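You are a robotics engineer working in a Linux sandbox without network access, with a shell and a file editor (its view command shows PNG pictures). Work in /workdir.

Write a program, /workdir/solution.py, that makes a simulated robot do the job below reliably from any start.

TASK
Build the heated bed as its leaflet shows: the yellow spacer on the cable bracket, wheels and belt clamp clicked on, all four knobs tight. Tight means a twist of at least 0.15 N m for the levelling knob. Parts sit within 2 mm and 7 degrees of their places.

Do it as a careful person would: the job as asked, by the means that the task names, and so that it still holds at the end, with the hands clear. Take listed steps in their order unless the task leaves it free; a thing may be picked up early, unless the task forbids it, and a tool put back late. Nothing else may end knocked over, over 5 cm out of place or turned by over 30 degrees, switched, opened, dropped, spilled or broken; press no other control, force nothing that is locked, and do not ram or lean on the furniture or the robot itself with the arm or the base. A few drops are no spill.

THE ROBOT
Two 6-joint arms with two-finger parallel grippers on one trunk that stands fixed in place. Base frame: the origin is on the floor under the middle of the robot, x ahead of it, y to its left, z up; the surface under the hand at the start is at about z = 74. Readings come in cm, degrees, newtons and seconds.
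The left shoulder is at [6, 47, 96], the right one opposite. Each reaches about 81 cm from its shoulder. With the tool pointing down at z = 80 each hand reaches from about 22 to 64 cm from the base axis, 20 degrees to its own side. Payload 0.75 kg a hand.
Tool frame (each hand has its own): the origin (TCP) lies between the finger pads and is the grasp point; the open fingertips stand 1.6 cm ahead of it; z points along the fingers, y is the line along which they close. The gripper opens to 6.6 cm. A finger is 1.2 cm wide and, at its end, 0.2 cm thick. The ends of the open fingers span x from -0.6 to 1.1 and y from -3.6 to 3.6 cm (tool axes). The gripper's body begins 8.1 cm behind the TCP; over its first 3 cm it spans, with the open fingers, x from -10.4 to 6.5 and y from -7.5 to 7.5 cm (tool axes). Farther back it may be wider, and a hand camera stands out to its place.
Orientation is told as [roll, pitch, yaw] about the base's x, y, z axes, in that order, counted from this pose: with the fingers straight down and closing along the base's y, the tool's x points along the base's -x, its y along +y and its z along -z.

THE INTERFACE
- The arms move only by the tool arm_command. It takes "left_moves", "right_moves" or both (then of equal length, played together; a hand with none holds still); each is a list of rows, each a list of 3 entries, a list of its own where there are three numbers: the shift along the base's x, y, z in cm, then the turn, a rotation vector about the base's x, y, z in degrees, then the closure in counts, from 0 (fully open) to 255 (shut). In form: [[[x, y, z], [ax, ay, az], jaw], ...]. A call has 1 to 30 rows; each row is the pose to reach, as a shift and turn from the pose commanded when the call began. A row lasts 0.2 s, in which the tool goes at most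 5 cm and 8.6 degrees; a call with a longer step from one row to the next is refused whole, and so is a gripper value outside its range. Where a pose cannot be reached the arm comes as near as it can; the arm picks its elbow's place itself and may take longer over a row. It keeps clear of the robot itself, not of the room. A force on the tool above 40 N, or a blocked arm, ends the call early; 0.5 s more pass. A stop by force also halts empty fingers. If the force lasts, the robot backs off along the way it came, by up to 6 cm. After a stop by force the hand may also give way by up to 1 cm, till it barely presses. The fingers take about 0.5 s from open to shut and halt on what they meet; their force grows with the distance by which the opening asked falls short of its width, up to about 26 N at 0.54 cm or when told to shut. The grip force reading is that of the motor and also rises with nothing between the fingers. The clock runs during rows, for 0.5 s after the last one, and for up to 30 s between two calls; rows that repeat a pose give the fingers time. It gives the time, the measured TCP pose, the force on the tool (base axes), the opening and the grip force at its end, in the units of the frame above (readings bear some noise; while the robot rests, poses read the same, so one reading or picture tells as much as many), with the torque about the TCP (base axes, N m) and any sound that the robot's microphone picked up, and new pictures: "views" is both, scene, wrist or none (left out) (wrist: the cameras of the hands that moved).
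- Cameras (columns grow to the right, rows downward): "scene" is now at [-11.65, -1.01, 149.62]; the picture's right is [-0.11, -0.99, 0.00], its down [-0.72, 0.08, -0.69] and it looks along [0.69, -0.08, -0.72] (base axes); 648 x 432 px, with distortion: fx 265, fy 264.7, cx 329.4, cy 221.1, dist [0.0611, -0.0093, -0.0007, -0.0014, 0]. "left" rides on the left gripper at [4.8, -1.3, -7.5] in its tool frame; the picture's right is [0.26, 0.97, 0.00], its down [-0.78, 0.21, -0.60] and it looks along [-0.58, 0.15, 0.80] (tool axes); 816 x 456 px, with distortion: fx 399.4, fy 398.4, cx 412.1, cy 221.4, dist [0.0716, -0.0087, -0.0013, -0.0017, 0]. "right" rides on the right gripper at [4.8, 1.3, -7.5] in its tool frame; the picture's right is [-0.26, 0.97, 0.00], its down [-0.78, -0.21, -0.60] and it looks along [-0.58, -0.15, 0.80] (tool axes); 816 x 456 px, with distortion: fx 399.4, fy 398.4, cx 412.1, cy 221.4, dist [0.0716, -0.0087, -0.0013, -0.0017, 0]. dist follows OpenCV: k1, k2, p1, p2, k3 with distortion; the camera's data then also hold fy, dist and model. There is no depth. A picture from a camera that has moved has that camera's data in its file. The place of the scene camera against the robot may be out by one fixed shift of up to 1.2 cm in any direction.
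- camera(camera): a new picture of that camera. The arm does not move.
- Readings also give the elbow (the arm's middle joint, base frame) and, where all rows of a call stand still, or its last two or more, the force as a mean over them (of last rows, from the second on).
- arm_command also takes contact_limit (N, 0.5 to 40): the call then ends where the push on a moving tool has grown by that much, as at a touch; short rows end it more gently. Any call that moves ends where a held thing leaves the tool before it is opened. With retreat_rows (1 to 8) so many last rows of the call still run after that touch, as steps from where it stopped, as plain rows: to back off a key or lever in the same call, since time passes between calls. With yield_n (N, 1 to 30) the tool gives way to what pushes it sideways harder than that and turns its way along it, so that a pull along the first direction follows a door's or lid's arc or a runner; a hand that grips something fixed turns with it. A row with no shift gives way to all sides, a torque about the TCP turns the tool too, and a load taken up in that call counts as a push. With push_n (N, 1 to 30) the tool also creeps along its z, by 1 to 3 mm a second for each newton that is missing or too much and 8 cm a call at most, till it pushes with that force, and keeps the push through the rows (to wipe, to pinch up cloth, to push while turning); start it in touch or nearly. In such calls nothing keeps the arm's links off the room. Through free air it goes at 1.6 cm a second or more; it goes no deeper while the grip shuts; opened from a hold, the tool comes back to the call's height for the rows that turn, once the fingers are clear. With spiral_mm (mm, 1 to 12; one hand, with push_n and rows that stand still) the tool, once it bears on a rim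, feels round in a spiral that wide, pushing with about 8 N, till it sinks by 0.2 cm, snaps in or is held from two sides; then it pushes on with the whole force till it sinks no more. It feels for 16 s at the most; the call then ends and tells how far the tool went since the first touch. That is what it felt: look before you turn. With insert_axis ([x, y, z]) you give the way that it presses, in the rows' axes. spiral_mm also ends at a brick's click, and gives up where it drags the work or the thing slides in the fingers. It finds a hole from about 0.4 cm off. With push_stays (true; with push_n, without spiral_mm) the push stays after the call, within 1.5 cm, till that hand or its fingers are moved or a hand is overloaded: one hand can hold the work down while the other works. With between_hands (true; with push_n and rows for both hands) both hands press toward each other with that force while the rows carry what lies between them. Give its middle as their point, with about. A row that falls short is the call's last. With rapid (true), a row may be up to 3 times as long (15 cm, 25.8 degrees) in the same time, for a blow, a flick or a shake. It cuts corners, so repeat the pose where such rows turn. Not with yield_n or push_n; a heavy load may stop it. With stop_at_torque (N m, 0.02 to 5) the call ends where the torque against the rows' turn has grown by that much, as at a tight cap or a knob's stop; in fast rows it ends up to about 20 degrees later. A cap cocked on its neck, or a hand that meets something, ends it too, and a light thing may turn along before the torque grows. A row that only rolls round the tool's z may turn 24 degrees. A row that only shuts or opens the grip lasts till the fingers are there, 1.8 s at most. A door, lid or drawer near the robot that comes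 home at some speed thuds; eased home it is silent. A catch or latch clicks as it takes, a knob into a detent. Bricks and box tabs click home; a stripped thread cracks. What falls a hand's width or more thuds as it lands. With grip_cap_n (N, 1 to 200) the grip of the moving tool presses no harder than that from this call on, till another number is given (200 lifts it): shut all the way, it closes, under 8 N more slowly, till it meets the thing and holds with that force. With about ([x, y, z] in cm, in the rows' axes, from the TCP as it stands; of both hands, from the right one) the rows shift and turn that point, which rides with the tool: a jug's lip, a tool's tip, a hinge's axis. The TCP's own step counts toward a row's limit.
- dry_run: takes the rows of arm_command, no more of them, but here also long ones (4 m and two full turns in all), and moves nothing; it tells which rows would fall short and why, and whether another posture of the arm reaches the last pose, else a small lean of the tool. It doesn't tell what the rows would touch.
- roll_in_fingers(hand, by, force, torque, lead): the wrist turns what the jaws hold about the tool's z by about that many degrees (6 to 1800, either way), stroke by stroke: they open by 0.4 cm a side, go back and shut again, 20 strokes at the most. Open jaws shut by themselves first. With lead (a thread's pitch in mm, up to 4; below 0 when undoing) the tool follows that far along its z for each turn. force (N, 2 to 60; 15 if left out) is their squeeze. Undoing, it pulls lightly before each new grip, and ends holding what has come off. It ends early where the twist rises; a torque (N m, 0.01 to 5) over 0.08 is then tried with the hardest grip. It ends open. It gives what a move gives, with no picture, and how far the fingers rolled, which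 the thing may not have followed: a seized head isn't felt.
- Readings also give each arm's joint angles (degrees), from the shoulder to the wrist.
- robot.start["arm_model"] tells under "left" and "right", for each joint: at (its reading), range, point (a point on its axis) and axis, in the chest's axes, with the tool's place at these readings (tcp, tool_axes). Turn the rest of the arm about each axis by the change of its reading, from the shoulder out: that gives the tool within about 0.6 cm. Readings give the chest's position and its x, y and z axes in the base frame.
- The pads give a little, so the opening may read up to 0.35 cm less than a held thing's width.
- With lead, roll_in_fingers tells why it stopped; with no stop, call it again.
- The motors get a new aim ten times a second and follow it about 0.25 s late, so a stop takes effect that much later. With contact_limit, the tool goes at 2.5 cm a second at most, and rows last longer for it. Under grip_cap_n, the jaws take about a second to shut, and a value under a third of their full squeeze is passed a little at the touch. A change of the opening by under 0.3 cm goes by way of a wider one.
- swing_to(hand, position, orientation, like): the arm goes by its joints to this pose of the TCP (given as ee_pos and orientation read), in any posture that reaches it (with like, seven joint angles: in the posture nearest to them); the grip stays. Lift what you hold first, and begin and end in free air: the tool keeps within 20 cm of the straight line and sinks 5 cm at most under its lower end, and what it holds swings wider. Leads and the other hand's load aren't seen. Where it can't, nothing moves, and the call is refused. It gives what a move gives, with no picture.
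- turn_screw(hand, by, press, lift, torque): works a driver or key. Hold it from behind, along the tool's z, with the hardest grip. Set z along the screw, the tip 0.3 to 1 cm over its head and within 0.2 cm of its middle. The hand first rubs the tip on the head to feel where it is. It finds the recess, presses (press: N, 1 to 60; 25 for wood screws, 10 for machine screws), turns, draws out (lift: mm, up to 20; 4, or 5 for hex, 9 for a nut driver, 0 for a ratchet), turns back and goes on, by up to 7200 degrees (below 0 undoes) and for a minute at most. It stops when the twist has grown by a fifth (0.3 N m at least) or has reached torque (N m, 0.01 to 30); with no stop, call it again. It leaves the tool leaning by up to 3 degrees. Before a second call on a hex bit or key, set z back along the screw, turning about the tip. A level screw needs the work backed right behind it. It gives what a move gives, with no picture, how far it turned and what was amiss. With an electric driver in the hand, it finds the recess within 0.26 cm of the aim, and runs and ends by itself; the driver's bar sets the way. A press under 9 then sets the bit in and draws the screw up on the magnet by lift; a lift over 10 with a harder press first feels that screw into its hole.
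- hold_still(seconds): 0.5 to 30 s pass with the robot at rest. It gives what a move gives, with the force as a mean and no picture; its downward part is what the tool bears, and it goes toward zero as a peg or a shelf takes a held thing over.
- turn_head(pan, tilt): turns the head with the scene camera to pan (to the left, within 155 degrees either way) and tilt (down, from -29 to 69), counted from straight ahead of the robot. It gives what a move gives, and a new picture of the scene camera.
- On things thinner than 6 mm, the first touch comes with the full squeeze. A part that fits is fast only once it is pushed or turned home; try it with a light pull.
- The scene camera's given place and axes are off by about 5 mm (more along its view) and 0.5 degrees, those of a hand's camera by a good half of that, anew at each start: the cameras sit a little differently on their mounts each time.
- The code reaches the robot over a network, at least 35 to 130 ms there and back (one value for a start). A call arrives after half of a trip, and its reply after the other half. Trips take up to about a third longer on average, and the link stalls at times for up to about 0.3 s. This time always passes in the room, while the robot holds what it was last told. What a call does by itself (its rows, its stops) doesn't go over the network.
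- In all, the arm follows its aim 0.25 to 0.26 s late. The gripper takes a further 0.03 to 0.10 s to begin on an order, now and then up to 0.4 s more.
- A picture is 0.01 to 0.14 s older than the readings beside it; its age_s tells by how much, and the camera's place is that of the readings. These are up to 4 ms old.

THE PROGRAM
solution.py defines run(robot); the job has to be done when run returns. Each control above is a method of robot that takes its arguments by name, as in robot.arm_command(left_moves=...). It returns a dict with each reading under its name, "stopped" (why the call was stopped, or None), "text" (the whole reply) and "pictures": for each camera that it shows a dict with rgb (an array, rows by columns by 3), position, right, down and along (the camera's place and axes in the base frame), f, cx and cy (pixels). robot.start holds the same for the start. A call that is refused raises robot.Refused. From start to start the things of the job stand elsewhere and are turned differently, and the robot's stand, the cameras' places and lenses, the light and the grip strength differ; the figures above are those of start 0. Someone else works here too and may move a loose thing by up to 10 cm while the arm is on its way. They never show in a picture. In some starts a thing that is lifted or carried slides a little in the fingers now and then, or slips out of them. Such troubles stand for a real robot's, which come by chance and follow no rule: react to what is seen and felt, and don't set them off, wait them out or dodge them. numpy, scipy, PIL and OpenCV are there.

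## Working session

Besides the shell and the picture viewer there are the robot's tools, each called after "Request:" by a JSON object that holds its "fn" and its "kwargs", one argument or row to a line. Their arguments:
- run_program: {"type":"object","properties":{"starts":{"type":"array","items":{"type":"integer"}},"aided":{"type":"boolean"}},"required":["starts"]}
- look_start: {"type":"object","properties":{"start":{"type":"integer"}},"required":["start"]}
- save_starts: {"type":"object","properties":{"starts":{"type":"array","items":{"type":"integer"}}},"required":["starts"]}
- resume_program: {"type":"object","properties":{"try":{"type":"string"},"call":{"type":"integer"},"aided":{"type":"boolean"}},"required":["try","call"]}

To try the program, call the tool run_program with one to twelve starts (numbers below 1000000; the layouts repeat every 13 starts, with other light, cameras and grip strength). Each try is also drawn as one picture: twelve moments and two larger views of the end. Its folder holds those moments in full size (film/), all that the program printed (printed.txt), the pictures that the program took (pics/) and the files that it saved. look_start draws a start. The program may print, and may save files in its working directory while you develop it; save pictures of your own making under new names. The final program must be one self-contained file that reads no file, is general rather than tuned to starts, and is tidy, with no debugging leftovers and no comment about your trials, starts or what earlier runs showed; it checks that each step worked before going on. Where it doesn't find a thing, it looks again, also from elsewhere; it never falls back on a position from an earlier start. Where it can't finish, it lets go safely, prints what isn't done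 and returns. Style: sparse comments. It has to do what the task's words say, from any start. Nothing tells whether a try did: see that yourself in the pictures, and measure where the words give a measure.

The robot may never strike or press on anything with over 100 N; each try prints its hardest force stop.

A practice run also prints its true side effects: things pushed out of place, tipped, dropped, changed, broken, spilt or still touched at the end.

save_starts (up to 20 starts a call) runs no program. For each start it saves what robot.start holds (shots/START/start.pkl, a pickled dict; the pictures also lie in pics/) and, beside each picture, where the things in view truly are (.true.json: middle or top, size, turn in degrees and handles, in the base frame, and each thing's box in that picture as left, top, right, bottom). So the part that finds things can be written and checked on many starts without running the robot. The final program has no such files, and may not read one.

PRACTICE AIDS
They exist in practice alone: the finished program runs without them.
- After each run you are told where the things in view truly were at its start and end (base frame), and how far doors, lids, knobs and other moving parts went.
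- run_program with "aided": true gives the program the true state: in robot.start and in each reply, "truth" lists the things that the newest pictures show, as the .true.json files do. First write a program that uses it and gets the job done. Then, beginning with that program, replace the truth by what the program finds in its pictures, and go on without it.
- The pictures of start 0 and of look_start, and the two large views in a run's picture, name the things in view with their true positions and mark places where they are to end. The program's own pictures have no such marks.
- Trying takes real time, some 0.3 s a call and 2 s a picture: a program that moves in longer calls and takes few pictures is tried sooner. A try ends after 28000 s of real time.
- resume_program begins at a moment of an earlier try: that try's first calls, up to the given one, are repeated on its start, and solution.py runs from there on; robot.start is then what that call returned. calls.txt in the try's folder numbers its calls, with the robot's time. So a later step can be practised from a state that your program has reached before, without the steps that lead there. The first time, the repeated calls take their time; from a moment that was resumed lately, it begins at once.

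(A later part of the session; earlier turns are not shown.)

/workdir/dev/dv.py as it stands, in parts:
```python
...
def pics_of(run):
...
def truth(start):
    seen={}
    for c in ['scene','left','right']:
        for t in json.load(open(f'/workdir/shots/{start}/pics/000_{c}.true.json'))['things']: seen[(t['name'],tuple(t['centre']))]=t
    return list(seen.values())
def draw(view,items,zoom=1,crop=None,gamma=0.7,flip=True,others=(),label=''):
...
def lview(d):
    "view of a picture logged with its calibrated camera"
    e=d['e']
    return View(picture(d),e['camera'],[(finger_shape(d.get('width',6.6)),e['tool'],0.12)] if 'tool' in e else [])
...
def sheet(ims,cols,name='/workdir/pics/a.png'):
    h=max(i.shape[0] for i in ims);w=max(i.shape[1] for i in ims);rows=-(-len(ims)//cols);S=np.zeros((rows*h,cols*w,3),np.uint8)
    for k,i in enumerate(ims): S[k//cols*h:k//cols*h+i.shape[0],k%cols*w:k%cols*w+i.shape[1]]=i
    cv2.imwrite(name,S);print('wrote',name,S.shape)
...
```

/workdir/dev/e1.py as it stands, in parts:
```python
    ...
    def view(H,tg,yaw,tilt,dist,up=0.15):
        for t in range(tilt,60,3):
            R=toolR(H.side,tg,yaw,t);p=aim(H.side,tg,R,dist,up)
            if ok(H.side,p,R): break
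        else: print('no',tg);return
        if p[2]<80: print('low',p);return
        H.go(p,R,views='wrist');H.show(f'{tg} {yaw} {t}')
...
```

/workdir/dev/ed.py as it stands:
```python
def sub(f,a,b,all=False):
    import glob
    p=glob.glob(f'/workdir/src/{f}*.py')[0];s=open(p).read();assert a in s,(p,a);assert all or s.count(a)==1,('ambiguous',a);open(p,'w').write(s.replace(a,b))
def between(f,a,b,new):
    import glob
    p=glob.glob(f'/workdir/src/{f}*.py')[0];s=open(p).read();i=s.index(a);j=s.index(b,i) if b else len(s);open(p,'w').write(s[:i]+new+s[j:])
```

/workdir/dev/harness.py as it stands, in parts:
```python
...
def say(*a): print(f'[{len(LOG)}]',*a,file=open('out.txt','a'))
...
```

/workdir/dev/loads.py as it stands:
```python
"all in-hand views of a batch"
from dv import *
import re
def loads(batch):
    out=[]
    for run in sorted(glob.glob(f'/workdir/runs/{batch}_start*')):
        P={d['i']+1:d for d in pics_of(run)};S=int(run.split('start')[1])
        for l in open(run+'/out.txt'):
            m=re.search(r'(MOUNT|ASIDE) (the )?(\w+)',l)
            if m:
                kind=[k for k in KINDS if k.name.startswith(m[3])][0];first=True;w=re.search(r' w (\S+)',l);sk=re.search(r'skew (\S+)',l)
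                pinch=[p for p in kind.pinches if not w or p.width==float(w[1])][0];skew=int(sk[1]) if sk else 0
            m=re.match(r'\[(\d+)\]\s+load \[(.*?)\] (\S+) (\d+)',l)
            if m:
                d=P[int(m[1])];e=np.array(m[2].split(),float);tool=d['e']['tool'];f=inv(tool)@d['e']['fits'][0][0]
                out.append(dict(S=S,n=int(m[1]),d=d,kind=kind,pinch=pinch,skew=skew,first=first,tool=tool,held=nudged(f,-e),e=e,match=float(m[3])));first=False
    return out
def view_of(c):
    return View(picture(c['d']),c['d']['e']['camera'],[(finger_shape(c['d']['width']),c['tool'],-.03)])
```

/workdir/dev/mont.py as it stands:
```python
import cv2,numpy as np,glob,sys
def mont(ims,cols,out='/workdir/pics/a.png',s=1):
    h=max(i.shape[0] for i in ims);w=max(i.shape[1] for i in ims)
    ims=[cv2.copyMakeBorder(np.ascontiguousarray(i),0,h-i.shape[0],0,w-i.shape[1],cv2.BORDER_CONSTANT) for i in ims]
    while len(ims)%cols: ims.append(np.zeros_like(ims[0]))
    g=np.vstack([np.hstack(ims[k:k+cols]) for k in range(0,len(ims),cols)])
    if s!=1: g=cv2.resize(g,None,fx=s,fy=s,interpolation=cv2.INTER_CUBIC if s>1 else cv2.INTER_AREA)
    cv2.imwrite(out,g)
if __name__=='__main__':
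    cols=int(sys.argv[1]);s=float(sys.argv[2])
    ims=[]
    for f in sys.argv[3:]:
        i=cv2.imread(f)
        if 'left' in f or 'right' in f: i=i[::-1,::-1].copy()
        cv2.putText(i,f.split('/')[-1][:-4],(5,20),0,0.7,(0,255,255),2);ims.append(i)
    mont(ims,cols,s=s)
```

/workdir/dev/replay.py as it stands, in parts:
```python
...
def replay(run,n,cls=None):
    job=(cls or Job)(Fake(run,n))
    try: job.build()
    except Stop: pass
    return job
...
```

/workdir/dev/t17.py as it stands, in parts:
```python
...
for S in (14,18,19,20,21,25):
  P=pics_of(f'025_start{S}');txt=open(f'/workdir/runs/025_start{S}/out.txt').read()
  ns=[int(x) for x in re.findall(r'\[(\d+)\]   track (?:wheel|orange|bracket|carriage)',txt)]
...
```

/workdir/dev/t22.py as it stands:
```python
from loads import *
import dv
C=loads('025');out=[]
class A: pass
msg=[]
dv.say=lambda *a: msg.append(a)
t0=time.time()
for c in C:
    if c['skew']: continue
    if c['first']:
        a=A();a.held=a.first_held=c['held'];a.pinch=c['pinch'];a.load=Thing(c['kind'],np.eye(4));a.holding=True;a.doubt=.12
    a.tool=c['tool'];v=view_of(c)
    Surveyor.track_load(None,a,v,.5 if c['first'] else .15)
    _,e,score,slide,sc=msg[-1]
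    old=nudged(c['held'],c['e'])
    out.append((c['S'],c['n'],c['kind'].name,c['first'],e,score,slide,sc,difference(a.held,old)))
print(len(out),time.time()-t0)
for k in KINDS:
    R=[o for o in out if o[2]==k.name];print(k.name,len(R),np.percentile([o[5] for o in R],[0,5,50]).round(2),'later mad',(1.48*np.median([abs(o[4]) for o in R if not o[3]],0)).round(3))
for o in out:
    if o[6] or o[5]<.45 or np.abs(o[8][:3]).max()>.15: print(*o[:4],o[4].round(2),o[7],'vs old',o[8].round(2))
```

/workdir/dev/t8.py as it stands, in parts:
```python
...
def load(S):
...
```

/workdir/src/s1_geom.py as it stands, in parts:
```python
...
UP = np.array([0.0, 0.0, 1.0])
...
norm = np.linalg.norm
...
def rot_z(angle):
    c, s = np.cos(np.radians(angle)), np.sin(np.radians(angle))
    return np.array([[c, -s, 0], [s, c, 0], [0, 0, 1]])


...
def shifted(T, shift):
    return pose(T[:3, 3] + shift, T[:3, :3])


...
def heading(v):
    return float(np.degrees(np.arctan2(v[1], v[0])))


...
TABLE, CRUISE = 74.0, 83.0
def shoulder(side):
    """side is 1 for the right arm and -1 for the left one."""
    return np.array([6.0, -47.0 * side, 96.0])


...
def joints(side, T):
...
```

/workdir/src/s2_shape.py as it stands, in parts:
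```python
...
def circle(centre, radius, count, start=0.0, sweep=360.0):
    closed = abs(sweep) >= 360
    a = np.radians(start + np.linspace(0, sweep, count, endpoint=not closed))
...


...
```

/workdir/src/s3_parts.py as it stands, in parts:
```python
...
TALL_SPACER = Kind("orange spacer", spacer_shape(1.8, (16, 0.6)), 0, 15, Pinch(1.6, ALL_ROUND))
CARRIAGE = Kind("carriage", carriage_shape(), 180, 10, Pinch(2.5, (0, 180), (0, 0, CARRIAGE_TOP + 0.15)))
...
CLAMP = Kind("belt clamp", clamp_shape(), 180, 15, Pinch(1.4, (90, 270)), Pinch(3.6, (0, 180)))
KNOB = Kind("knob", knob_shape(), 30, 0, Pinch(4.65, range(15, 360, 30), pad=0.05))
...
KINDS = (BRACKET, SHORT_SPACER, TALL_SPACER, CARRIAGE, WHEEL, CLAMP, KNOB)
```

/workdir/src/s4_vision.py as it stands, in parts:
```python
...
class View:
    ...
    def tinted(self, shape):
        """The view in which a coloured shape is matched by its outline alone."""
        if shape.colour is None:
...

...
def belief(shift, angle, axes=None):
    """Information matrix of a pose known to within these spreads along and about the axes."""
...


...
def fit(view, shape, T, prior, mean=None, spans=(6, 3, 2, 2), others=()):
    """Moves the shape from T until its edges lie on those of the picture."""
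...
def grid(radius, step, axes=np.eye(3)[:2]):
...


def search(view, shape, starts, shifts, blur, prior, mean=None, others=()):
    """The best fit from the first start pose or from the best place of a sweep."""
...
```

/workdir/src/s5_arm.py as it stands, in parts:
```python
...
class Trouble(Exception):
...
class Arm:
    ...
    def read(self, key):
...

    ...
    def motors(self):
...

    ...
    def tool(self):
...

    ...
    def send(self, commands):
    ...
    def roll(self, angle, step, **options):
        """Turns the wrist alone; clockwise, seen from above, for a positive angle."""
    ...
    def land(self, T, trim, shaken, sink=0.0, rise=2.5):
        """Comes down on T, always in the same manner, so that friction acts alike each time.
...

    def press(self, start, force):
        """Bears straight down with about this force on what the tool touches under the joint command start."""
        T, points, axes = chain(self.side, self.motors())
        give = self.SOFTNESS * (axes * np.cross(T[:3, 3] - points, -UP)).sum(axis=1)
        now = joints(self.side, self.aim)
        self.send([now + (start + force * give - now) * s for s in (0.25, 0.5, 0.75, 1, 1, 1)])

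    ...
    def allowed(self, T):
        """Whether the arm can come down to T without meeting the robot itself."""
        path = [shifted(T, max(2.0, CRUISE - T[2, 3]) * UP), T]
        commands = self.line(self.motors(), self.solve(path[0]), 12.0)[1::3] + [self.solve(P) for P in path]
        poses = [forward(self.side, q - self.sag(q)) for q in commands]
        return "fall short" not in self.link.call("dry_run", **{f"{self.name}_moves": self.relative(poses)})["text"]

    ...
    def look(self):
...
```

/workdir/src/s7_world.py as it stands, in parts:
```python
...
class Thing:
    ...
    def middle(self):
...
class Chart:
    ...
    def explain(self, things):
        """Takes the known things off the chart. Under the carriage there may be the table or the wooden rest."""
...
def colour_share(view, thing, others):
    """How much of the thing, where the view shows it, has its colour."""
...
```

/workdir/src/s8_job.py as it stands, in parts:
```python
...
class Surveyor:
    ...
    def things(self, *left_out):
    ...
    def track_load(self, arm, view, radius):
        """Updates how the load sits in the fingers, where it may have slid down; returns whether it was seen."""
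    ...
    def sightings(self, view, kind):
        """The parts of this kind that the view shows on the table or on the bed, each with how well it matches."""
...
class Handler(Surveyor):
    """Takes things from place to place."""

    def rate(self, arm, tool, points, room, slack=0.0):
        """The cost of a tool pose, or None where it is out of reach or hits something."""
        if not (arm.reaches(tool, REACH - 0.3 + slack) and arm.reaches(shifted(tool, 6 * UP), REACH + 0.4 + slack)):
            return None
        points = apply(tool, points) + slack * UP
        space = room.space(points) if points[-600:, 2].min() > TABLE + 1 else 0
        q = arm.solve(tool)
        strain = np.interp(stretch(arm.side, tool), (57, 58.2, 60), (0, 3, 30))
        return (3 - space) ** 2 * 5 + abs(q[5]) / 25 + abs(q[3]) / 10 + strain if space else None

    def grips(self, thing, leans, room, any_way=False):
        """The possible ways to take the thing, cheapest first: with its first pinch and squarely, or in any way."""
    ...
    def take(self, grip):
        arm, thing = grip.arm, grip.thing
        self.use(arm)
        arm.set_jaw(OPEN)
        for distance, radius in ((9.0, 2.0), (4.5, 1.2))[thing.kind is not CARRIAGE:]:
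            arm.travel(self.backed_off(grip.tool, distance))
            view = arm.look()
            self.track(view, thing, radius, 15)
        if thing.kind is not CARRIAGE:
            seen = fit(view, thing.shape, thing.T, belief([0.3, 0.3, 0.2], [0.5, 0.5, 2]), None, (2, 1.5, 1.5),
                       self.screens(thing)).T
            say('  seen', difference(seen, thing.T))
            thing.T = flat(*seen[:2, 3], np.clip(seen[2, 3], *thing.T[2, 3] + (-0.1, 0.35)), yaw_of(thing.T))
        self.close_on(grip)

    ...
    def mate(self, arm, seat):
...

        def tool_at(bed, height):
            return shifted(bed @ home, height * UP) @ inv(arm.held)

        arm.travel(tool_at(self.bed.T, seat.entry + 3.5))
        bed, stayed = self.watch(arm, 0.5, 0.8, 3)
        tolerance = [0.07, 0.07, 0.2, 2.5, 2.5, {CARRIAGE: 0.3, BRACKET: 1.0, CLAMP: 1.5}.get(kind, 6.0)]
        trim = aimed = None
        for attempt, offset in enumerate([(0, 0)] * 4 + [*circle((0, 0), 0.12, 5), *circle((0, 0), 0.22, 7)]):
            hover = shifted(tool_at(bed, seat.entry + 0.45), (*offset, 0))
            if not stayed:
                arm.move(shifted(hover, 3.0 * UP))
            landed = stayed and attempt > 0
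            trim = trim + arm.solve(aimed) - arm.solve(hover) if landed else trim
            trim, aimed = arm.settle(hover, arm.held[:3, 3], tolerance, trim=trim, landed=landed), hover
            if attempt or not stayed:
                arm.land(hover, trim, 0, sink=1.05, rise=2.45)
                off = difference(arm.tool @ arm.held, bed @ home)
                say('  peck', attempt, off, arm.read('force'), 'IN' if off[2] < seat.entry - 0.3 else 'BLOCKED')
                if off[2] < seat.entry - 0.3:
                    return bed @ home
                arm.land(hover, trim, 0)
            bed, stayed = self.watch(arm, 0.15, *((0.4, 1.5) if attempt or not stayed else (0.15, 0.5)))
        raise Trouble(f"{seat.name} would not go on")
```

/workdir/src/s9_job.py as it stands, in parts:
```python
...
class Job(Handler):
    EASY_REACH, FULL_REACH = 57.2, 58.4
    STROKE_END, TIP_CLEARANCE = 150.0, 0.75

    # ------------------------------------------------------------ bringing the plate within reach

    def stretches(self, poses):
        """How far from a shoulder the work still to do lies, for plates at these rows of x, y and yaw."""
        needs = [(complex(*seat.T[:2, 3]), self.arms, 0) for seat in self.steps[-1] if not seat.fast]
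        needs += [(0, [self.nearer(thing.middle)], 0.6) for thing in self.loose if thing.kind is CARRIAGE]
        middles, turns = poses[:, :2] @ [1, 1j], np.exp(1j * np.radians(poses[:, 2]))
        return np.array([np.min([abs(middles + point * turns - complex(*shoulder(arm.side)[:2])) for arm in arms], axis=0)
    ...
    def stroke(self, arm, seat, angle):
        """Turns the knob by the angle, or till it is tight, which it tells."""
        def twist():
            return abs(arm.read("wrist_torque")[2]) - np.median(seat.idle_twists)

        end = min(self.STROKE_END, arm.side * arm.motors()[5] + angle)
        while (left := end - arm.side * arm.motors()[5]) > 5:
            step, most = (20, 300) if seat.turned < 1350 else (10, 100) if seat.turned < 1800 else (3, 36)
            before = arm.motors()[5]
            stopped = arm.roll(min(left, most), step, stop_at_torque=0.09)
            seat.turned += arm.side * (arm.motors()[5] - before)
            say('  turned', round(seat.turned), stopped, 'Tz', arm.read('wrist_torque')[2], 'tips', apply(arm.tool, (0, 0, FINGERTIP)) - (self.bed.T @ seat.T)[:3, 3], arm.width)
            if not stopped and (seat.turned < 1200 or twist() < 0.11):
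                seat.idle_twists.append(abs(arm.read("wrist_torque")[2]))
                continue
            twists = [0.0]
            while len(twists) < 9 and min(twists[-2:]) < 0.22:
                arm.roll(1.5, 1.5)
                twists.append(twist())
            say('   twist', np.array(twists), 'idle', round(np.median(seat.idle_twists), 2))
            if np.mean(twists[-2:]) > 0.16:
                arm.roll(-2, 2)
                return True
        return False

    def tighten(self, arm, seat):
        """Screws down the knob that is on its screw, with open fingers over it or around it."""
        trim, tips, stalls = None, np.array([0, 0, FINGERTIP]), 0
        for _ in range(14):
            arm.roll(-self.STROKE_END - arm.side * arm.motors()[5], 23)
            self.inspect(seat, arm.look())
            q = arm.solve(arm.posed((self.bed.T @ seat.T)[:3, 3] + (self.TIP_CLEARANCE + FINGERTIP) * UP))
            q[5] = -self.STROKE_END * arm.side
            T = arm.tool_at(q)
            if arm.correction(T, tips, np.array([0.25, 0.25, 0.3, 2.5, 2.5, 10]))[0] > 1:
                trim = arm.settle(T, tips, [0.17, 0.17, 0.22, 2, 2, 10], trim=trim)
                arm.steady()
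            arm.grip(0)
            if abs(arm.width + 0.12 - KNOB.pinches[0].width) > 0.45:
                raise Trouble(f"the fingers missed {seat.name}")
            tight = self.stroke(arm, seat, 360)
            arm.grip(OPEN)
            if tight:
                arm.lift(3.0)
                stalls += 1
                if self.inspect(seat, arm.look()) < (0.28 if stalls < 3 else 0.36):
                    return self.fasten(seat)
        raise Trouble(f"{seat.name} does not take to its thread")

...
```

View /workdir/pics/a.png

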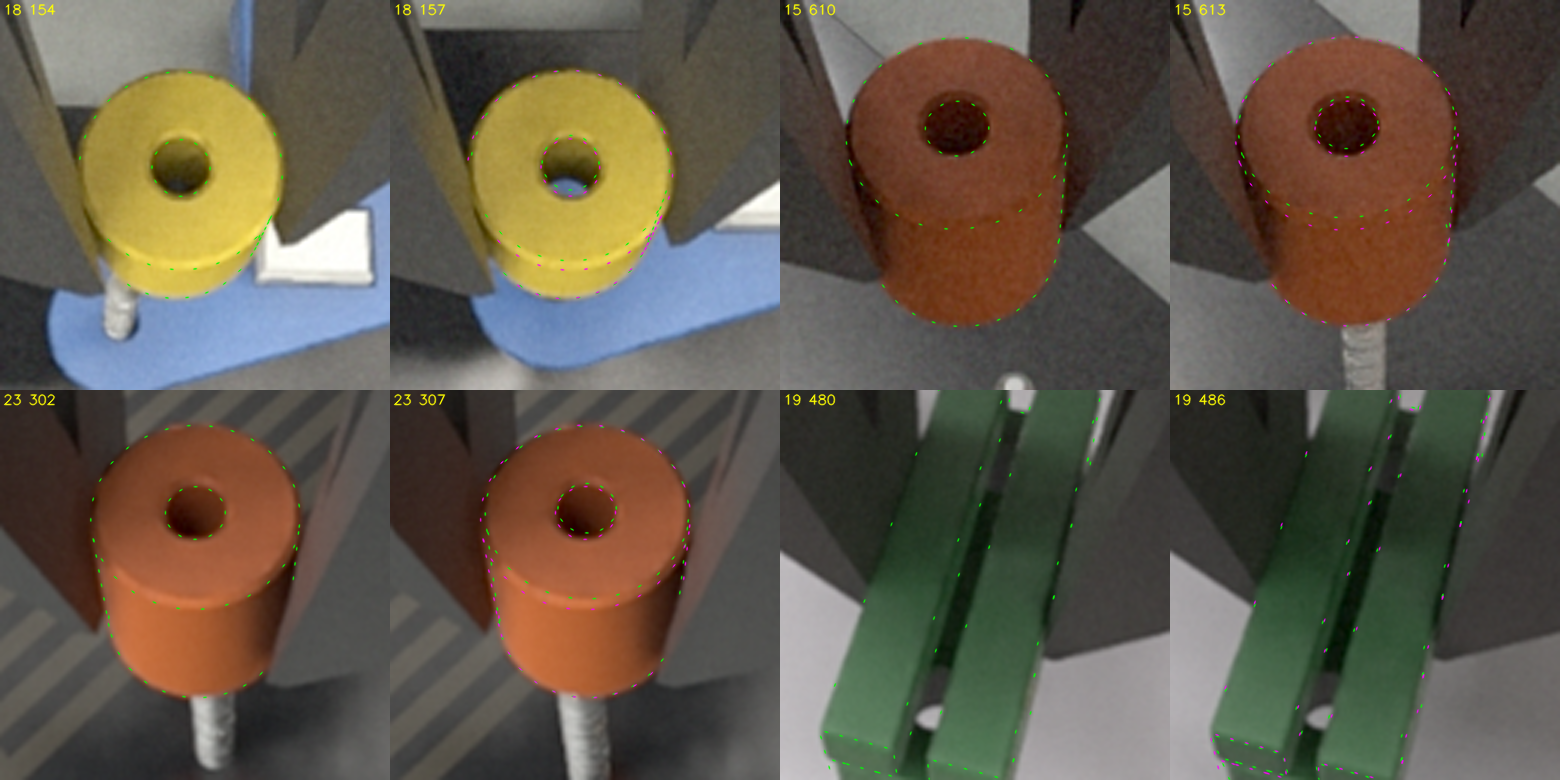

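```bash
cd /workdir/dev && python3 - <<'EOF'
from ed import *
between('s8',"        shifts, fits = grid(radius, 0.04","        view.screens = [(shape, T, arm.doubt)",'''        turns = [1, 2, 5 if thing.kind is KNOB else 1.5]
        prior, fits = lever.T @ belief([0.3, 0.15, 0.06], turns, tool[:3, :3]) @ lever, []
        for slide in (0, -0.2, 0.2, 0.4, 0.7):
            start, mean = (shifted(tool @ held, -slide * UP) for held in (arm.held, arm.first_held))
            found = search(view, thing.shape, [start], grid(radius, 0.04, tool[:3, :2].T), 1.5, prior, mean)
            for T in (found.T, start):
                sharp = fit(view, thing.shape, T, prior, mean, (1.5, 1.5))
                fits.append(((sharp.match - 0.05 * bool(slide)) * (found.match >= 0.4), slide, sharp.T))
''')
EOF
sed -i 's/if o\[6\] or o\[5\]<.45 or np.abs(o\[8\]\[:3\]).max()>.15/if o[6] or o[5]<.45 or np.abs(o[8][:3]).max()>.15 or abs(o[4][0])>(.2 if o[3] else .08)/' t22.py; timeout 560 python3 t22.py
```

```text
330 95.07703471183777
bracket 26 [0.58 0.6  0.64] later mad [0.006 0.002 0.006 0.092 0.069 0.073]
yellow spacer 31 [0.64 0.64 0.73] later mad [0.005 0.007 0.013 0.343 0.212 0.017]
orange spacer 83 [0.62 0.65 0.71] later mad [0.004 0.003 0.01  0.106 0.07  0.006]
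carriage 17 [0.57 0.6  0.67] later mad [0.02  0.019 0.017 0.956 1.317 0.181]
wheel 73 [0.56 0.6  0.76] later mad [0.003 0.002 0.006 0.114 0.084 0.026]
belt clamp 25 [0.51 0.54 0.58] later mad [0.013 0.003 0.012 0.151 0.946 0.115]
knob 75 [0.63 0.64 0.68] later mad [0.005 0.002 0.005 0.084 0.078 0.065]
13 168 orange spacer True [ 0.22 -0.05 -0.15 -0.21  0.33 -0.13] [0.71, 0.49, 0.7, 0.18, 0.49, 0.41, 0.48, 0.44, 0.37, 0.31] vs old [-0.01  0.    0.02  0.02  0.04 -0.09]
14 69 bracket True [-0.21 -0.07 -0.   -0.65 -0.01 -0.42] [0.58, 0.35, 0.52, 0.38, 0.52, 0.17, 0.5, 0.14, 0.25, 0.16] vs old [-0.   -0.    0.01  0.06 -0.2  -0.05]
18 233 orange spacer True [-0.06  0.11 -0.38  1.53 -1.75  0.07] [0.7, 0.2, 0.72, 0.15, 0.61, 0.12, 0.47, 0.12, 0.26, 0.12] vs old [-0.    0.    0.   -0.08  0.04  0.05]
18 453 wheel True [-0.22 -0.02  0.18  0.03 -0.4  -0.04] [0.75, 0.19, 0.68, 0.66, 0.71, 0.06, 0.71, 0.09, 0.0, 0.0] vs old [ 0.01 -0.   -0.01 -0.03  0.14 -0.02]
19 189 yellow spacer True [-0.02  0.09 -0.31  0.88 -1.17  0.03] [0.69, 0.21, 0.72, 0.41, 0.6, 0.03, 0.59, 0.1, 0.0, 0.0] vs old [ 0.    0.    0.   -0.04  0.04  0.02]
19 316 orange spacer True [-0.02  0.09 -0.38  0.56 -1.07  0.02] [0.68, 0.12, 0.7, 0.44, 0.62, 0.07, 0.25, 0.07, 0.19, 0.1] vs old [-0.   -0.    0.   -0.    0.07  0.01]
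21 304 yellow spacer False [ 0.04 -0.02 -0.13  1.01 -2.72 -0.03] [0.64, 0.63, 0.64, 0.62, 0.56, 0.5, 0.56, 0.2, 0.36, 0.16] vs old [-0.   -0.    0.    0.12  0.01 -0.  ]
21 556 belt clamp True [-0.24  0.07  0.11  0.97 -3.28  0.4 ] [0.55, 0.33, 0.51, 0.45, 0.56, 0.32, 0.55, 0.38, 0.34, 0.1] vs old [-0.11  0.01  0.13  0.44 -2.8   0.29]
22 327 carriage False [-0.04 -0.01  0.44 -0.   -2.31 -1.63] [0.0, 0.0, 0.0, 0.0, 0.67, 0.24, 0.68, 0.32, 0.68, 0.15] vs old [-0.14 -0.19  0.32 -1.61 -2.61 -1.45]
23 492 belt clamp False [-0.01  0.    0.01 -0.06 -1.22 -0.05] [0.58, 0.58, 0.46, 0.5, 0.53, 0.39, 0.53, 0.28, 0.39, 0.31] vs old [ -0.18   0.01   0.28  -3.01 -10.14  -1.97]
23 499 belt clamp False [ 0.01 -0.   -0.01  0.17  1.15 -0.01] [0.61, 0.6, 0.42, 0.42, 0.56, 0.48, 0.54, 0.23, 0.39, 0.33] vs old [ -0.23   0.     0.37  -2.74 -10.77  -2.02]
23 506 belt clamp False [ 0.01 -0.   -0.01 -0.09  0.9  -0.19] [0.63, 0.63, 0.37, 0.44, 0.57, 0.37, 0.56, 0.26, 0.4, 0.33] vs old [ -0.26  -0.     0.41  -2.73 -10.72  -2.06]
23 513 belt clamp False [ 0.   -0.   -0.01  0.12 -0.01  0.13] [0.63, 0.64, 0.56, 0.27, 0.57, 0.41, 0.56, 0.29, 0.41, 0.31] vs old [ -0.26  -0.     0.42  -2.7  -10.89  -2.01]
```

```bash
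cd /workdir/dev && cat > edit2.py <<'EOF'
from ed import *
sub('s8','''        view = arm.look()
        self.track_load(arm, view, slide)
''','''        view = arm.look()
        if not self.track_load(arm, view, slide) and not self.track_load(arm, view, 1.2):
            raise Trouble(f"the {arm.load.kind.name} has shifted in the fingers")
''')
sub('s8','''        for attempt, offset in enumerate([(0, 0)] * 4 + [*circle((0, 0), 0.12, 5), *circle((0, 0), 0.22, 7)]):
            hover = shifted(tool_at(bed, seat.entry + 0.45), (*offset, 0))
''','''        outward = rot_z(heading(place[:3, 3] - shoulder(arm.side)))
        for attempt, offset in enumerate(self.AIMS):
            hover = shifted(tool_at(bed, seat.entry + 0.45), outward @ (*offset, 0))
''')
sub('s8','''                    return bed @ home
                arm.land(hover, trim, 0)
''','''                    return bed @ home
                arm.unload()
                arm.land(hover, trim, 0)
''')
sub('s8','''    """Takes things from place to place."""

''','''    """Takes things from place to place."""

    # Offsets from a peg, outward and sideways; the tool tends outward as it comes down.
    AIMS = [*[(-0.06, 0)] * 3, (-0.16, 0), (0.04, 0), (-0.06, 0.11), (-0.06, -0.11), *circle((-0.06, 0), 0.2, 7)]

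''')
sub('s5','''    def press(self, start, force):''','''    def unload(self):
        """Lifts by the shoulder alone, which takes the weight off before the tool can drag anything sideways."""
        self.send([joints(self.side, self.aim) - [0, angle, 0, 0, 0, 0] for angle in (1.5, 3, 3)])

    def press(self, start, force):''')
between('s9',"            twists = [0.0]\n","    def tighten(",'''            twists = [0.0]
            while len(twists) < 15 and min(twists[-2:]) < self.TIGHT and arm.side * arm.motors()[5] < 163:
                arm.roll(2.5, 2.5)
                twists.append(twist())
                if len(twists) > 3 and max(twists[-3:]) < 0.08:
                    break
            say('   twist', np.array(twists), 'idle', round(np.median(seat.idle_twists), 2))
            if min(twists[-2:]) >= (0.2 if len(twists) == 15 else self.TIGHT):
                arm.roll(-2, 2)
                return True
        return False

''')
sub('s9',"    STROKE_END, TIP_CLEARANCE = 150.0, 0.75\n","    STROKE_END, TIP_CLEARANCE, TIGHT = 150.0, 0.75, 0.27\n")
sub('s5','''        path = [shifted(T, max(2.0, CRUISE - T[2, 3]) * UP), T]
''','''        path = [shifted(T, max(2.0, CRUISE - T[2, 3]) * UP), shifted(T, (-0.9, 0, 2.5)), shifted(T, (-0.5, 0, -0.5))]
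''')
EOF
python3 edit2.py && python3 -c "from dv import *" && grep -n "def circle" -A6 ../src/s2*.py; grep -n "out of reach" -B3 ../runs/025_start14/out.txt | cut -c1-200 | head -30
```

```text
10:def circle(centre, radius, count, start=0.0, sweep=360.0):
11-    closed = abs(sweep) >= 360
12-    a = np.radians(start + np.linspace(0, sweep, count, endpoint=not closed))
13-    return np.c_[centre[0] + radius * np.cos(a), centre[1] + radius * np.sin(a)]
14-
15-
16-def rectangle(x0, x1, y0, y1):
181-[367]  SEAT the carriage [-0.01  0.07  0.02 -0.02  0.28 -0.18] 0.78 199 t 774.7
182-[370] MOUNT wheel 1 left lean 5 [24.03 -4.42 74.5 ] 12 t 774.7
183-[372]   track wheel [-0.08  0.   -0.   -0.08  0.13 -0.  ] 0.74 110
184:[373] TROUBLE the left arm stopped: a pose was out of reach t 783.6
--
275-[506]   bed [ 0.03  0.02  0.01 -0.03 -0.   -0.09] 0.7 709
276-[545] ASIDE knob right lean 0 skew 0 w 4.65 [ 24.33 -18.88  74.7 ] -> [30.4 -0.8 74.3] 27 t 1039.7
277-[547]   track knob [-0.15 -0.21  0.11 -0.06  0.05 -0.07] 0.6 142
278:[548] TROUBLE the right arm stopped: a pose was out of reach t 1054.9
--
524-[1066] ASIDE knob right lean 0 skew 0 w 4.65 [ 24.32 -18.86  74.7 ] -> [29.8  3.4 74.3] 21 t 1996.1
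525-[1068]   track knob [-0.13 -0.25  0.14  0.3   0.02 -0.08] 0.57 140
526-[1069]    land [ 0.08  0.59  0.14  1.04 -0.29  0.78] 3.2 [ 0.    0.    0.49 -0.84  0.36  0.68]
527:[1070] TROUBLE the right arm stopped: a pose was out of reach t 2010.5
```

```bash
cd /workdir/dev && python3 - <<'EOF'
from dv import *
L=pickle.load(open('../runs/025_start14/log.pkl','rb'))
for n in (372,547,1069):
    e=L[n];arm='left' if 'left_moves' in e['kw'] else 'right';print(n,e['name'],e['r'][arm+'_ee_pos'],e['r'][arm+'_orientation'],L[n-1]['r'].get(arm+'_ee_pos'))
    print(np.array([r[0]+r[1] for r in e['kw'][arm+'_moves']]).round(1).tolist())
    print([l for l in e['r']['text'].split('\n') if not l.startswith(('left_','right_','chest','head pan','t:'))])
EOF
```

```text
372 arm_command [23.72, -4.34, 77.86] [-3.0, -3.9, -43.6] None
[[0.2, -0.2, -1.6, -0.5, -0.3, 0.2], [0.6, -0.0, -1.6, -0.1, -1.6, -1.8], [0.6, -0.0, -1.6, -0.1, -1.6, -1.8], [0.4, -0.1, -1.6, -0.3, -0.9, -0.8], [0.2, -0.2, -1.6, -0.5, -0.3, 0.2], [0.2, -0.2, -1.6, -0.5, -0.3, 0.2], [0.3, -0.3, -2.1, -0.5, -0.3, 0.2], [0.3, -0.4, -2.6, -0.5, -0.3, 0.2], [0.3, -0.5, -3.1, -0.5, -0.3, 0.2], [0.4, -0.6, -3.6, -0.5, -0.3, 0.2], [0.4, -0.7, -4.1, -0.5, -0.3, 0.2], [0.4, -0.7, -4.1, -0.5, -0.3, 0.2]]
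["left hand out of reach, approached as far as the arm can: row 9 (row 9: the arm would meet the robot's body; short by 0.5 cm and 0.0 degrees)", "left joints allow a turn about the tool's z of: [200.0, -150.0]"]
547 arm_command [23.99, -19.53, 79.16] [0.7, 0.9, 58.3] None
[[-0.2, -0.1, -1.7, 0.6, -0.5, -0.3], [0.1, -0.3, -1.7, 0.2, -1.2, 2.2], [0.1, -0.3, -1.7, 0.2, -1.2, 2.2], [-0.1, -0.2, -1.7, 0.4, -0.9, 0.9], [-0.2, -0.1, -1.7, 0.6, -0.5, -0.3], [-0.2, -0.1, -1.7, 0.6, -0.5, -0.3], [-0.1, -0.1, -2.2, 0.6, -0.5, -0.3], [-0.1, 0.0, -2.7, 0.6, -0.5, -0.3], [-0.0, 0.1, -3.2, 0.6, -0.5, -0.3], [0.1, 0.2, -3.7, 0.6, -0.5, -0.3], [0.1, 0.3, -4.2, 0.6, -0.5, -0.3], [0.1, 0.3, -4.2, 0.6, -0.5, -0.3]]
["right hand out of reach, approached as far as the arm can: row 1 (row 1: the arm would meet the robot's body; short by 0.4 cm and 0.0 degrees)", "right joints allow a turn about the tool's z of: [160.0, 0.0]"]
1069 arm_command [24.06, -19.88, 78.24] [0.2, 1.2, 59.7] [24.1, -19.09, 76.27]
[[-0.4, -0.9, 2.4, -0.8, 0.1, 0.0], [-0.2, -1.0, 2.4, -1.3, -0.7, 2.5], [-0.2, -1.0, 2.4, -1.3, -0.7, 2.5], [-0.3, -1.0, 2.4, -1.0, -0.3, 1.3], [-0.4, -0.9, 2.4, -0.8, 0.1, 0.0], [-0.4, -0.9, 2.4, -0.8, 0.1, 0.0], [-0.4, -0.8, 1.9, -0.8, 0.1, 0.0], [-0.3, -0.7, 1.4, -0.8, 0.1, 0.0], [-0.2, -0.6, 0.9, -0.8, 0.1, 0.0], [-0.2, -0.5, 0.4, -0.8, 0.1, 0.0], [-0.1, -0.4, -0.1, -0.8, 0.1, 0.0], [-0.1, -0.4, -0.1, -0.8, 0.1, 0.0]]
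["right hand out of reach, approached as far as the arm can: row 7 (row 7: the arm would meet the robot's body; short by 0.6 cm and 0.0 degrees)", "right joints allow a turn about the tool's z of: [180.0, 0.0]"]
```

```bash
cd /workdir/dev && python3 - <<'EOF'
from ed import *
sub('s5',"shifted(T, (-0.9, 0, 2.5)), shifted(T, (-0.5, 0, -0.5))]","shifted(T, (-1.3, 0, 2.5)), shifted(T, (-1.0, 0, -0.5))]")
EOF
cat mk.sh; sed -n 1,80p mock.py; ls t1[0-9].py; grep -l sightings *.py
```

```text
export OMP_NUM_THREADS=1 OPENBLAS_NUM_THREADS=1
(python3 mock.py 1 2 3 4 5 6 > /tmp/m1.txt 2>&1 &  python3 mock.py 7 8 9 10 11 12 > /tmp/m2.txt 2>&1; wait); cat /tmp/m1.txt /tmp/m2.txt | cut -c1-1100
from dv import *
exec(open('h2.py').read())
OUT=[]
def say(*a): pass
class Mock(Job):
    def cleared(s,arm,tool): return True
    def pick(s,g): g.arm.load,g.arm.held,g.arm.pinch=g.thing,inv(g.hold),g.pinch;s.g=g
    def put(s,arm,place,skew=0):
        t=arm.load;OUT.append(f'aside {t.kind.name[:4]} {arm.name[0]}{s.g.lean}/{skew}/{t.kind.pinches.index(s.g.pinch)} {t.middle[:2].round()}->{place[:3,3].round(1)}');t.T=place;arm.load=None;s.trail.append(copy.copy(t))
    def mount(s,g,seat):
        OUT.append(f'{seat.kind.name[:2]}:{g.arm.name[0]}{g.lean}c{g.cost:.0f}');s.loose.remove(g.thing);seat.part=g.thing;seat.fast=True;s.bed.shape=s.bed.shape.joined(g.thing.shape,seat.T)
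    def pull_bed(s):
        cost,g,shift,swept,in_way=s.plan_pull()
        if in_way:
            if not s.move_aside(in_way[:1],grown(swept,3.0)) and not s.move_aside(in_way[:1],swept): raise Trouble('in way')
            return
        x,y,yaw=trailed(s.bed.T,(inv(s.bed.T)@g.thing.T)[:2,3],shift[None])[0];OUT.append(f'pull {g.arm.name[0]}{g.lean} {shift} -> {x:.1f},{y:.1f},{yaw-yaw_of(s.bed.T):.0f}');s.bed.T=flat(x,y,74,yaw)
    def find_bed(s): pass
    def survey(s): pass
def make(S):
    class R: start=pickle.load(open(f'/workdir/shots/{S}/start.pkl','rb'))
    job=Mock(R());job.trail=[]
    P=pics_of(f'023_start{S}');v=View(picture(P[0]));f=plate_in_scene(v);p=[t for t in truth(S) if 'plate' in t['name']][0]
    job.bed=Thing(None,flat(*p['centre'][:2],74,p['yaw']),PLATE);f=fit(v,PLATE,f.T,belief([3,3,.01],[.01,.01,3]),job.bed.T@flat(0,0,0,yaw_of(f.T)-p['yaw']),spans=(6,5,4,4))
    v.camera=shifted(v.camera,job.bed.T[:3,3]-f.T[:3,3]);from_truth(job,truth(S),[0,0]);job.chart=Chart(v,job.bed);job.chart.explain(job.things());return job
if __name__=='__main__':
  for S in map(int,sys.argv[1:]):
    job=make(S);OUT.clear();t0=time.time()
    try:
        for k in range(34):
            if all(s.fast for s in job.seats): break
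            job.advance()
    except Trouble as e: OUT.append('TROUBLE '+str(e))
    print(S,f'{time.time()-t0:.0f}s',' | '.join(OUT),flush=True)
t10.py
t11.py
t12.py
t13.py
t14.py
t15.py
t16.py
t17.py
t18.py
t19.py
edit1.py
```

```bash
cd /workdir/dev && cat > t24.py <<'EOF'
"false sightings in the survey views of batch 025"
from replay import *
import re
NAME={'bracket':'bracket','yellow spacer':'spacer','orange spacer':'spacer','wheel':'wheel','belt clamp':'clamp','knob':'knob'}
for S in map(int,sys.argv[1:]):
    run=f'025_start{S}';P=pics_of(run);lines=open(f'/workdir/runs/{run}/out.txt').read().split('\n')
    end=[int(re.match(r'\[(\d+)',l)[1]) for l in lines if 'SURVEY' in l][0];scenes=[d['i'] for d in P if d['cam']=='scene']
    job=replay(run,scenes[1]+1);tr=truth(S%13)
    c=[t for t in tr if 'carriage' in t['name']][0];job.chart.explain(job.things())
    good=[];bad=[]
    for d in P:
        if scenes[1]<d['i']<end and d['cam']!='scene':
            v=lview(d)
            for kind in KINDS:
                if kind is CARRIAGE: continue
                for m,t in job.sightings(v,kind):
                    e=min(norm(np.array(x['centre'][:2])-t.middle[:2]) for x in tr if NAME[kind.name] in x['name'])
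                    (good if e<1.6 else bad).append((kind.name[:3],round(m,2),t.middle[:2].round(1),d['i']))
    print(S,len(good),np.percentile([g[1] for g in good],[0,10,50]).round(2),'BAD',bad,flush=True)
EOF
export OMP_NUM_THREADS=1; (timeout 550 python3 t24.py 13 14 15 16 17 18 > /tmp/a1 2>&1 & timeout 550 python3 t24.py 19 20 21 22 23 25 > /tmp/a2 2>&1; wait); cat /tmp/a1 /tmp/a2 | cut -c1-600
```

```text
13 65 [0.6  0.65 0.84] BAD [('ora', 0.63, array([61.2, -8.7]), 69)]
14 47 [0.64 0.69 0.81] BAD []
15 136 [0.61 0.7  0.8 ] BAD []
16 42 [0.63 0.66 0.78] BAD []
17 119 [0.65 0.68 0.81] BAD [('bel', 0.7, array([47.6, 46.9]), 38), ('bel', 0.63, array([47.8, 51.2]), 46), ('ora', 0.68, array([ 60.8, -12.1]), 52), ('bel', 0.57, array([48.8, 47.9]), 72)]
18 48 [0.72 0.72 0.81] BAD [('bel', 0.6, array([47.6, 47.1]), 38)]
19 52 [0.67 0.69 0.78] BAD []
20 51 [0.69 0.72 0.85] BAD []
21 46 [0.62 0.64 0.78] BAD []
22 48 [0.7  0.73 0.81] BAD []
23 33 [0.72 0.72 0.87] BAD [('bel', 0.8, array([47.4, 41.6]), 38)]
25 49 [0.69 0.7  0.79] BAD []
```

```bash
cd /workdir/dev && timeout 570 bash mk.sh | cut -c1-700
```

```text
1 15s aside brac l15/0/1 [59. 19.]->[53.7 24.8 74. ] | br:l20c32 | aside yell r20/0/0 [ 63. -17.]->[40.6  6.4 74.3] | ye:l5c10 | or:r0c5 | or:r10c17 | or:r-15c43 | ca:l5c12 | wh:l5c11 | wh:r0c7 | wh:r0c8 | wh:r15c20 | be:r0c11 | aside knob r0/0/0 [ 26. -29.]->[30.4 -0.8 74.3] | kn:l0c8 | kn:r0c0 | aside knob r0/0/0 [ 34. -34.]->[30.4 -0.8 74.3] | kn:l0c2 | kn:r0c1
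2 18s pull r0 [-4. -3.] -> 38.4,0.1,-0 | br:l25c43 | aside yell r0/0/0 [ 36. -26.]->[31.  -0.8 74.3] | ye:l0c8 | or:r0c6 | or:r10c19 | or:r15c40 | ca:l0c4 | wh:r15c20 | wh:r0c5 | wh:r0c5 | aside whee r25/0/0 [ 60. -10.]->[ 55.6 -25.4  74. ] | wh:r5c11 | aside belt l30/0/1 [60.  4.]->[47.2 16.6 74. ] | be:l0c11 | aside knob r0/0/0 [ 41. -17.]->[29.2  1.  74.3] | kn:l0c4 | kn:r0c1 | kn:r0c1 | aside knob r35/0/0 [ 71. -23.]->[29.2  1.  74.3] | kn:l0c2
3 19s pull r0 [-7.  -4.5] -> 39.3,-0.1,-6 | aside carr l0/0/0 [41. 34.]->[41.2 31.  75.8] | br:l-10c24 | or:r0c7 | aside yell r0/0/0 [ 56. -35.]->[32.8  0.4 74.3] | ye:l0c6 | or:r10c16 | aside oran l50/0/0 [62.  1.]->[ 37.6 -15.8  74. ] | or:r0c5 | ca:l0c5 | wh:r0c8 | wh:r15c22 | wh:r15c26 | aside whee r25/0/0 [ 67. -21.]->[ 56.8 -30.2  74. ] | wh:r0c5 | be:r0c12 | kn:r0c1 | aside knob r0/0/0 [ 36. -26.]->[29.8 -0.8 74.3] | kn:l0c2 | aside knob r0/0/0 [ 49. -17.]->[29.8 -0.8 74.3] | kn:l0c3 | kn:r0c1
4 20s pull r0 [-3.5 -1.5] -> 37.0,3.0,-4 | aside carr l0/0/0 [52. 30.]->[41.2 29.8 75.8] | br:l0c6 | or:r0c7 | aside yell r10/0/0 [ 59. -19.]->[37.   2.8 74.3] | ye:l0c5 | or:r5c12 | aside oran r35/0/0 [57. -0.]->[41.2  8.2 74.3] | or:l0c5 | ca:l0c2 | wh:r5c11 | wh:r0c5 | wh:r15c29 | wh:r5c14 | be:r5c17 | kn:r0c1 | aside knob r0/0/0 [ 42. -22.]->[27.4  2.2 74.3] | kn:l0c2 | kn:r0c1 | aside knob r20/0/0 [ 60. -13.]->[27.4  3.4 74.3] | kn:l0c2
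5 22s pull r0 [-1. -1.] -> 37.4,-0.3,-1 | aside brac l5/0/0 [62. 22.]->[37.9 -6.2 74.3] | br:r0c6 | ye:r-15c47 | aside oran r0/0/0 [ 34. -17.]->[31.  -0.8 74.3] | or:l0c5 | or:r5c10 | aside oran r25/0/0 [ 62. -11.]->[ 56.8 -30.2  74. ] | or:r0c5 | ca:l0c4 | wh:r0c5 | wh:r10c18 | wh:r0c7 | aside whee l35/0/0 [62.  6.]->[ 34.  -15.8  74. ] | wh:r0c6 | be:r0c9 | kn:r0c1 | aside knob r0/0/0 [ 30. -33.]->[28.6 -2.  74.3] | kn:l0c2 | kn:r0c4 | aside knob r25/0/0 [57. -5.]->[ 58.  -32.6  74. ] | kn:r0c0
6 18s aside whee r0/0/0 [27. -6.]->[ 46.  -20.6  74. ] | aside knob l0/0/0 [27.  6.]->[58.  33.4 74. ] | pull r10 [-6.  1.] -> 39.5,3.3,-9 | br:l10c17 | or:r0c7 | aside yell r0/0/0 [ 40. -29.]->[32.8  0.4 74.3] | ye:l0c6 | or:r0c5 | aside oran r0/0/0 [ 33. -28.]->[32.8  0.4 74.3] | or:l0c5 | ca:l0c5 | wh:r5c13 | wh:r-15c46 | wh:r0c6 | wh:r15c20 | aside belt l25/0/0 [62. 16.]->[50.8 20.2 74. ] | be:l0c7 | kn:r0c1 | kn:l0c1 | kn:r0c1 | aside knob r25/0/0 [ 61. -10.]->[30.4  5.8 74.3] | kn:l0c2
7 21s aside carr l0/0/0 [55. 19.]->[53.2 21.4 75.8] | pull l0 [-7.5  6.5] -> 36.7,-2.3,1 | aside brac l35/0/1 [62.  7.]->[35.9 16.8 74. ] | br:l10c21 | aside yell r15/0/0 [ 63. -21.]->[37.   2.8 74.3] | ye:l0c5 | or:r0c5 | or:r10c17 | aside oran r35/0/0 [60. -4.]->[ 52.  -19.4  74. ] | or:r0c5 | ca:l5c7 | wh:r5c12 | wh:r0c5 | wh:r5c13 | aside whee r30/0/0 [ 66. -14.]->[ 52.  -20.6  74. ] | wh:r0c5 | be:r0c9 | aside knob r0/0/0 [ 28. -25.]->[27.4 -2.6 74.3] | kn:l0c2 | kn:r0c0 | kn:r0c2 | kn:r0c1
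8 33s pull r10 [-5.5  1.5] -> 39.7,3.5,-7 | aside brac l10/0/1 [64. 31.]->[56.1 30.8 74. ] | br:l10c19 | or:r0c10 | aside yell r0/0/0 [ 37. -33.]->[32.2  0.4 74.3] | ye:l0c5 | or:r0c5 | aside oran r0/0/0 [ 51. -30.]->[32.8  0.4 74.3] | or:l0c6 | ca:l0c4 | wh:r10c15 | aside whee r0/0/0 [ 51. -16.]->[31.   4.  74.3] | wh:l0c7 | aside whee r25/0/0 [59. -8.]->[ 50.8 -18.2  74. ] | wh:r0c5 | aside whee l40/0/0 [64.  5.]->[56.8 29.8 74. ] | wh:l0c5 | aside belt r10/0/1 [ 64. -28.]->[31.   5.2 74.3] | be:l0c18 | kn:r0c3 | aside knob r0/0/0 [ 28. -11.]->[30.4  4.6 74.3] | kn:l0c2 | kn:r0c1 | aside knob r0/0/0 [ 43. -26.]->[30.4  4.6 74.3] | kn:l0c2
9 18s pull l0 [-1.5  2.5] -> 37.3,-1.7,-2 | aside brac l10/0/1 [58. 15.]->[55.5 22.3 74. ] | br:l15c25 | aside yell r0/0/0 [ 22. -38.]->[31.  -0.8 74.3] | ye:l0c6 | or:r0c6 | or:r5c11 | or:r10c16 | ca:l0c7 | wh:r10c15 | wh:r0c5 | wh:r15c21 | aside whee r25/0/0 [56. -3.]->[ 55.6 -25.4  74. ] | wh:r0c5 | be:r0c8 | aside knob r0/0/0 [ 23. -15.]->[28.  -2.  74.3] | kn:l0c2 | kn:r0c0 | kn:r0c12 | kn:r0c1
10 23s pull l0 [-3.5  2. ] -> 37.4,-1.7,3 | aside brac l40/0/0 [62.  4.]->[40.9 -5.  74.3] | br:r0c5 | aside oran r0/0/0 [ 30. -24.]->[31.  -0.8 74.3] | or:l0c6 | or:r0c6 | aside oran r25/0/0 [ 62. -12.]->[41.2  6.4 74.3] | or:l0c5 | ye:r5c11 | ca:l0c7 | wh:r10c16 | wh:r0c5 | wh:r0c5 | wh:r0c5 | aside belt r25/0/0 [ 70. -36.]->[ 58.  -32.6  74. ] | be:r0c7 | aside knob r0/0/0 [ 45. -27.]->[28.  -1.4 74.3] | kn:l0c2 | kn:r0c0 | kn:r0c12 | aside knob r15/0/0 [ 64. -21.]->[ 56.8 -29.   74. ] | kn:r0c1
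11 19s aside oran r0/0/0 [27. -5.]->[ 34.  -21.8  74. ] | pull l0 [-4.5  4. ] -> 39.6,0.1,1 | aside brac l5/0/0 [58. 17.]->[58.2 20.7 74. ] | br:l-10c31 | or:r0c7 | aside yell r0/0/0 [ 60. -34.]->[35.2  1.6 74.3] | ye:l0c6 | or:r0c5 | aside oran r30/0/0 [60. -6.]->[43.   8.2 74.3] | or:l0c5 | ca:l0c5 | wh:r5c10 | wh:r15c23 | wh:r0c5 | wh:r15c25 | be:r-5c27 | kn:r0c1 | aside knob r0/0/0 [ 25. -13.]->[30.4 -0.2 74.3] | kn:l0c2 | kn:r0c1 | aside knob r0/0/0 [ 31. -27.]->[30.4 -0.2 74.3] | kn:l0c2
12 31s aside knob r0/0/0 [27.  1.]->[ 32.8 -18.2  74. ] | pull r10 [-6.  1.] -> 39.5,3.3,-9 | aside brac l45/0/0 [64.  5.]->[54.5 27.7 74. ] | br:l10c19 | or:r0c7 | aside yell r15/0/0 [ 66. -29.]->[37.   2.8 74.3] | ye:l0c6 | or:r0c5 | aside oran r0/0/0 [ 30. -29.]->[32.8  0.4 74.3] | or:l0c5 | ca:l0c5 | wh:r5c13 | aside whee l25/0/0 [64. 16.]->[56.8 28.6 74. ] | wh:l0c5 | aside whee r25/0/0 [ 66. -20.]->[ 53.2 -21.8  74. ] | wh:r0c5 | aside whee r30/0/0 [ 63. -12.]->[26.8 16.6 74. ] | wh:l0c5 | be:r-15c34 | kn:r0c1 | aside knob r0/0/0 [ 33. -18.]->[30.4  4.  74.3] | kn:l0c2 | kn:r0c1 | aside knob r0/0/0 [ 43. -33.]->[30.4  4.6 74.3] | kn:l0c2
```

```bash
cd /workdir/dev && cat > t25.py <<'EOF'
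from replay import *
ims=[]
for S,i,kind in ((23,38,CLAMP),(17,38,CLAMP),(17,52,TALL_SPACER),(13,69,TALL_SPACER)):
    run=f'025_start{S}';P=pics_of(run);scenes=[d['i'] for d in P if d['cam']=='scene']
    job=replay(run,scenes[1]+1);job.chart.explain(job.things());d=[d for d in P if d['i']==i][0];v=lview(d)
    for m,t in job.sightings(v,kind):
        print(S,m,t.middle,[ (x['name'],x['centre']) for x in truth(S%13) if norm(np.array(x['centre'][:2])-t.middle[:2])<6])
        r=fit(v.tinted(kind.shape),kind.shape,t.T,belief([.3,.3,.1],[.4,.4,5]),None,(2,2));s=fit(v,kind.shape,t.T,belief([.3,.3,.1],[.4,.4,5]),None,(2,1.5,1.5));print('   ',r.match,s.match,colour_share(v,t,[]))
        ims.append(draw(v,[(kind.shape,t.T)],3,110,label=f'{S} {m:.2f}'))
sheet(ims,4)
EOF
python3 t25.py
```

```text
23 0.8034354498566088 [47.38 41.56 74.7 ] []
    0.7719267307810597 0.483996763482823 0.6
17 0.6953490293139128 [47.556 46.935 74.7  ] []
    0.6752692063411756 0.42207001404871514 0.9166666666666666
17 0.6841771267521166 [ 60.762 -12.085  74.9  ] [('levelling knob', [59.9, -12.7, 74.7])]
    0.6754250083021125 0.4188000709047995 1.0
17 0.8717624332684637 [56.818 -0.332 74.9  ] [('tall bed spacer', [57.1, -0.1, 74.9])]
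    0.8679908761114007 0.8463477234684497 1.0
13 0.6253017846098717 [61.175 -8.727 74.9  ] [('levelling knob', [60.3, -7.2, 74.7])]
    0.6045326353147386 0.3376523380636201 1.0
13 0.8758361045646269 [ 60.785 -21.422  74.9  ] [('tall bed spacer', [60.5, -21.3, 74.9])]
    0.8808424733128395 0.824508011504745 1.0
wrote /workdir/pics/a.png (660, 1320, 3)
```

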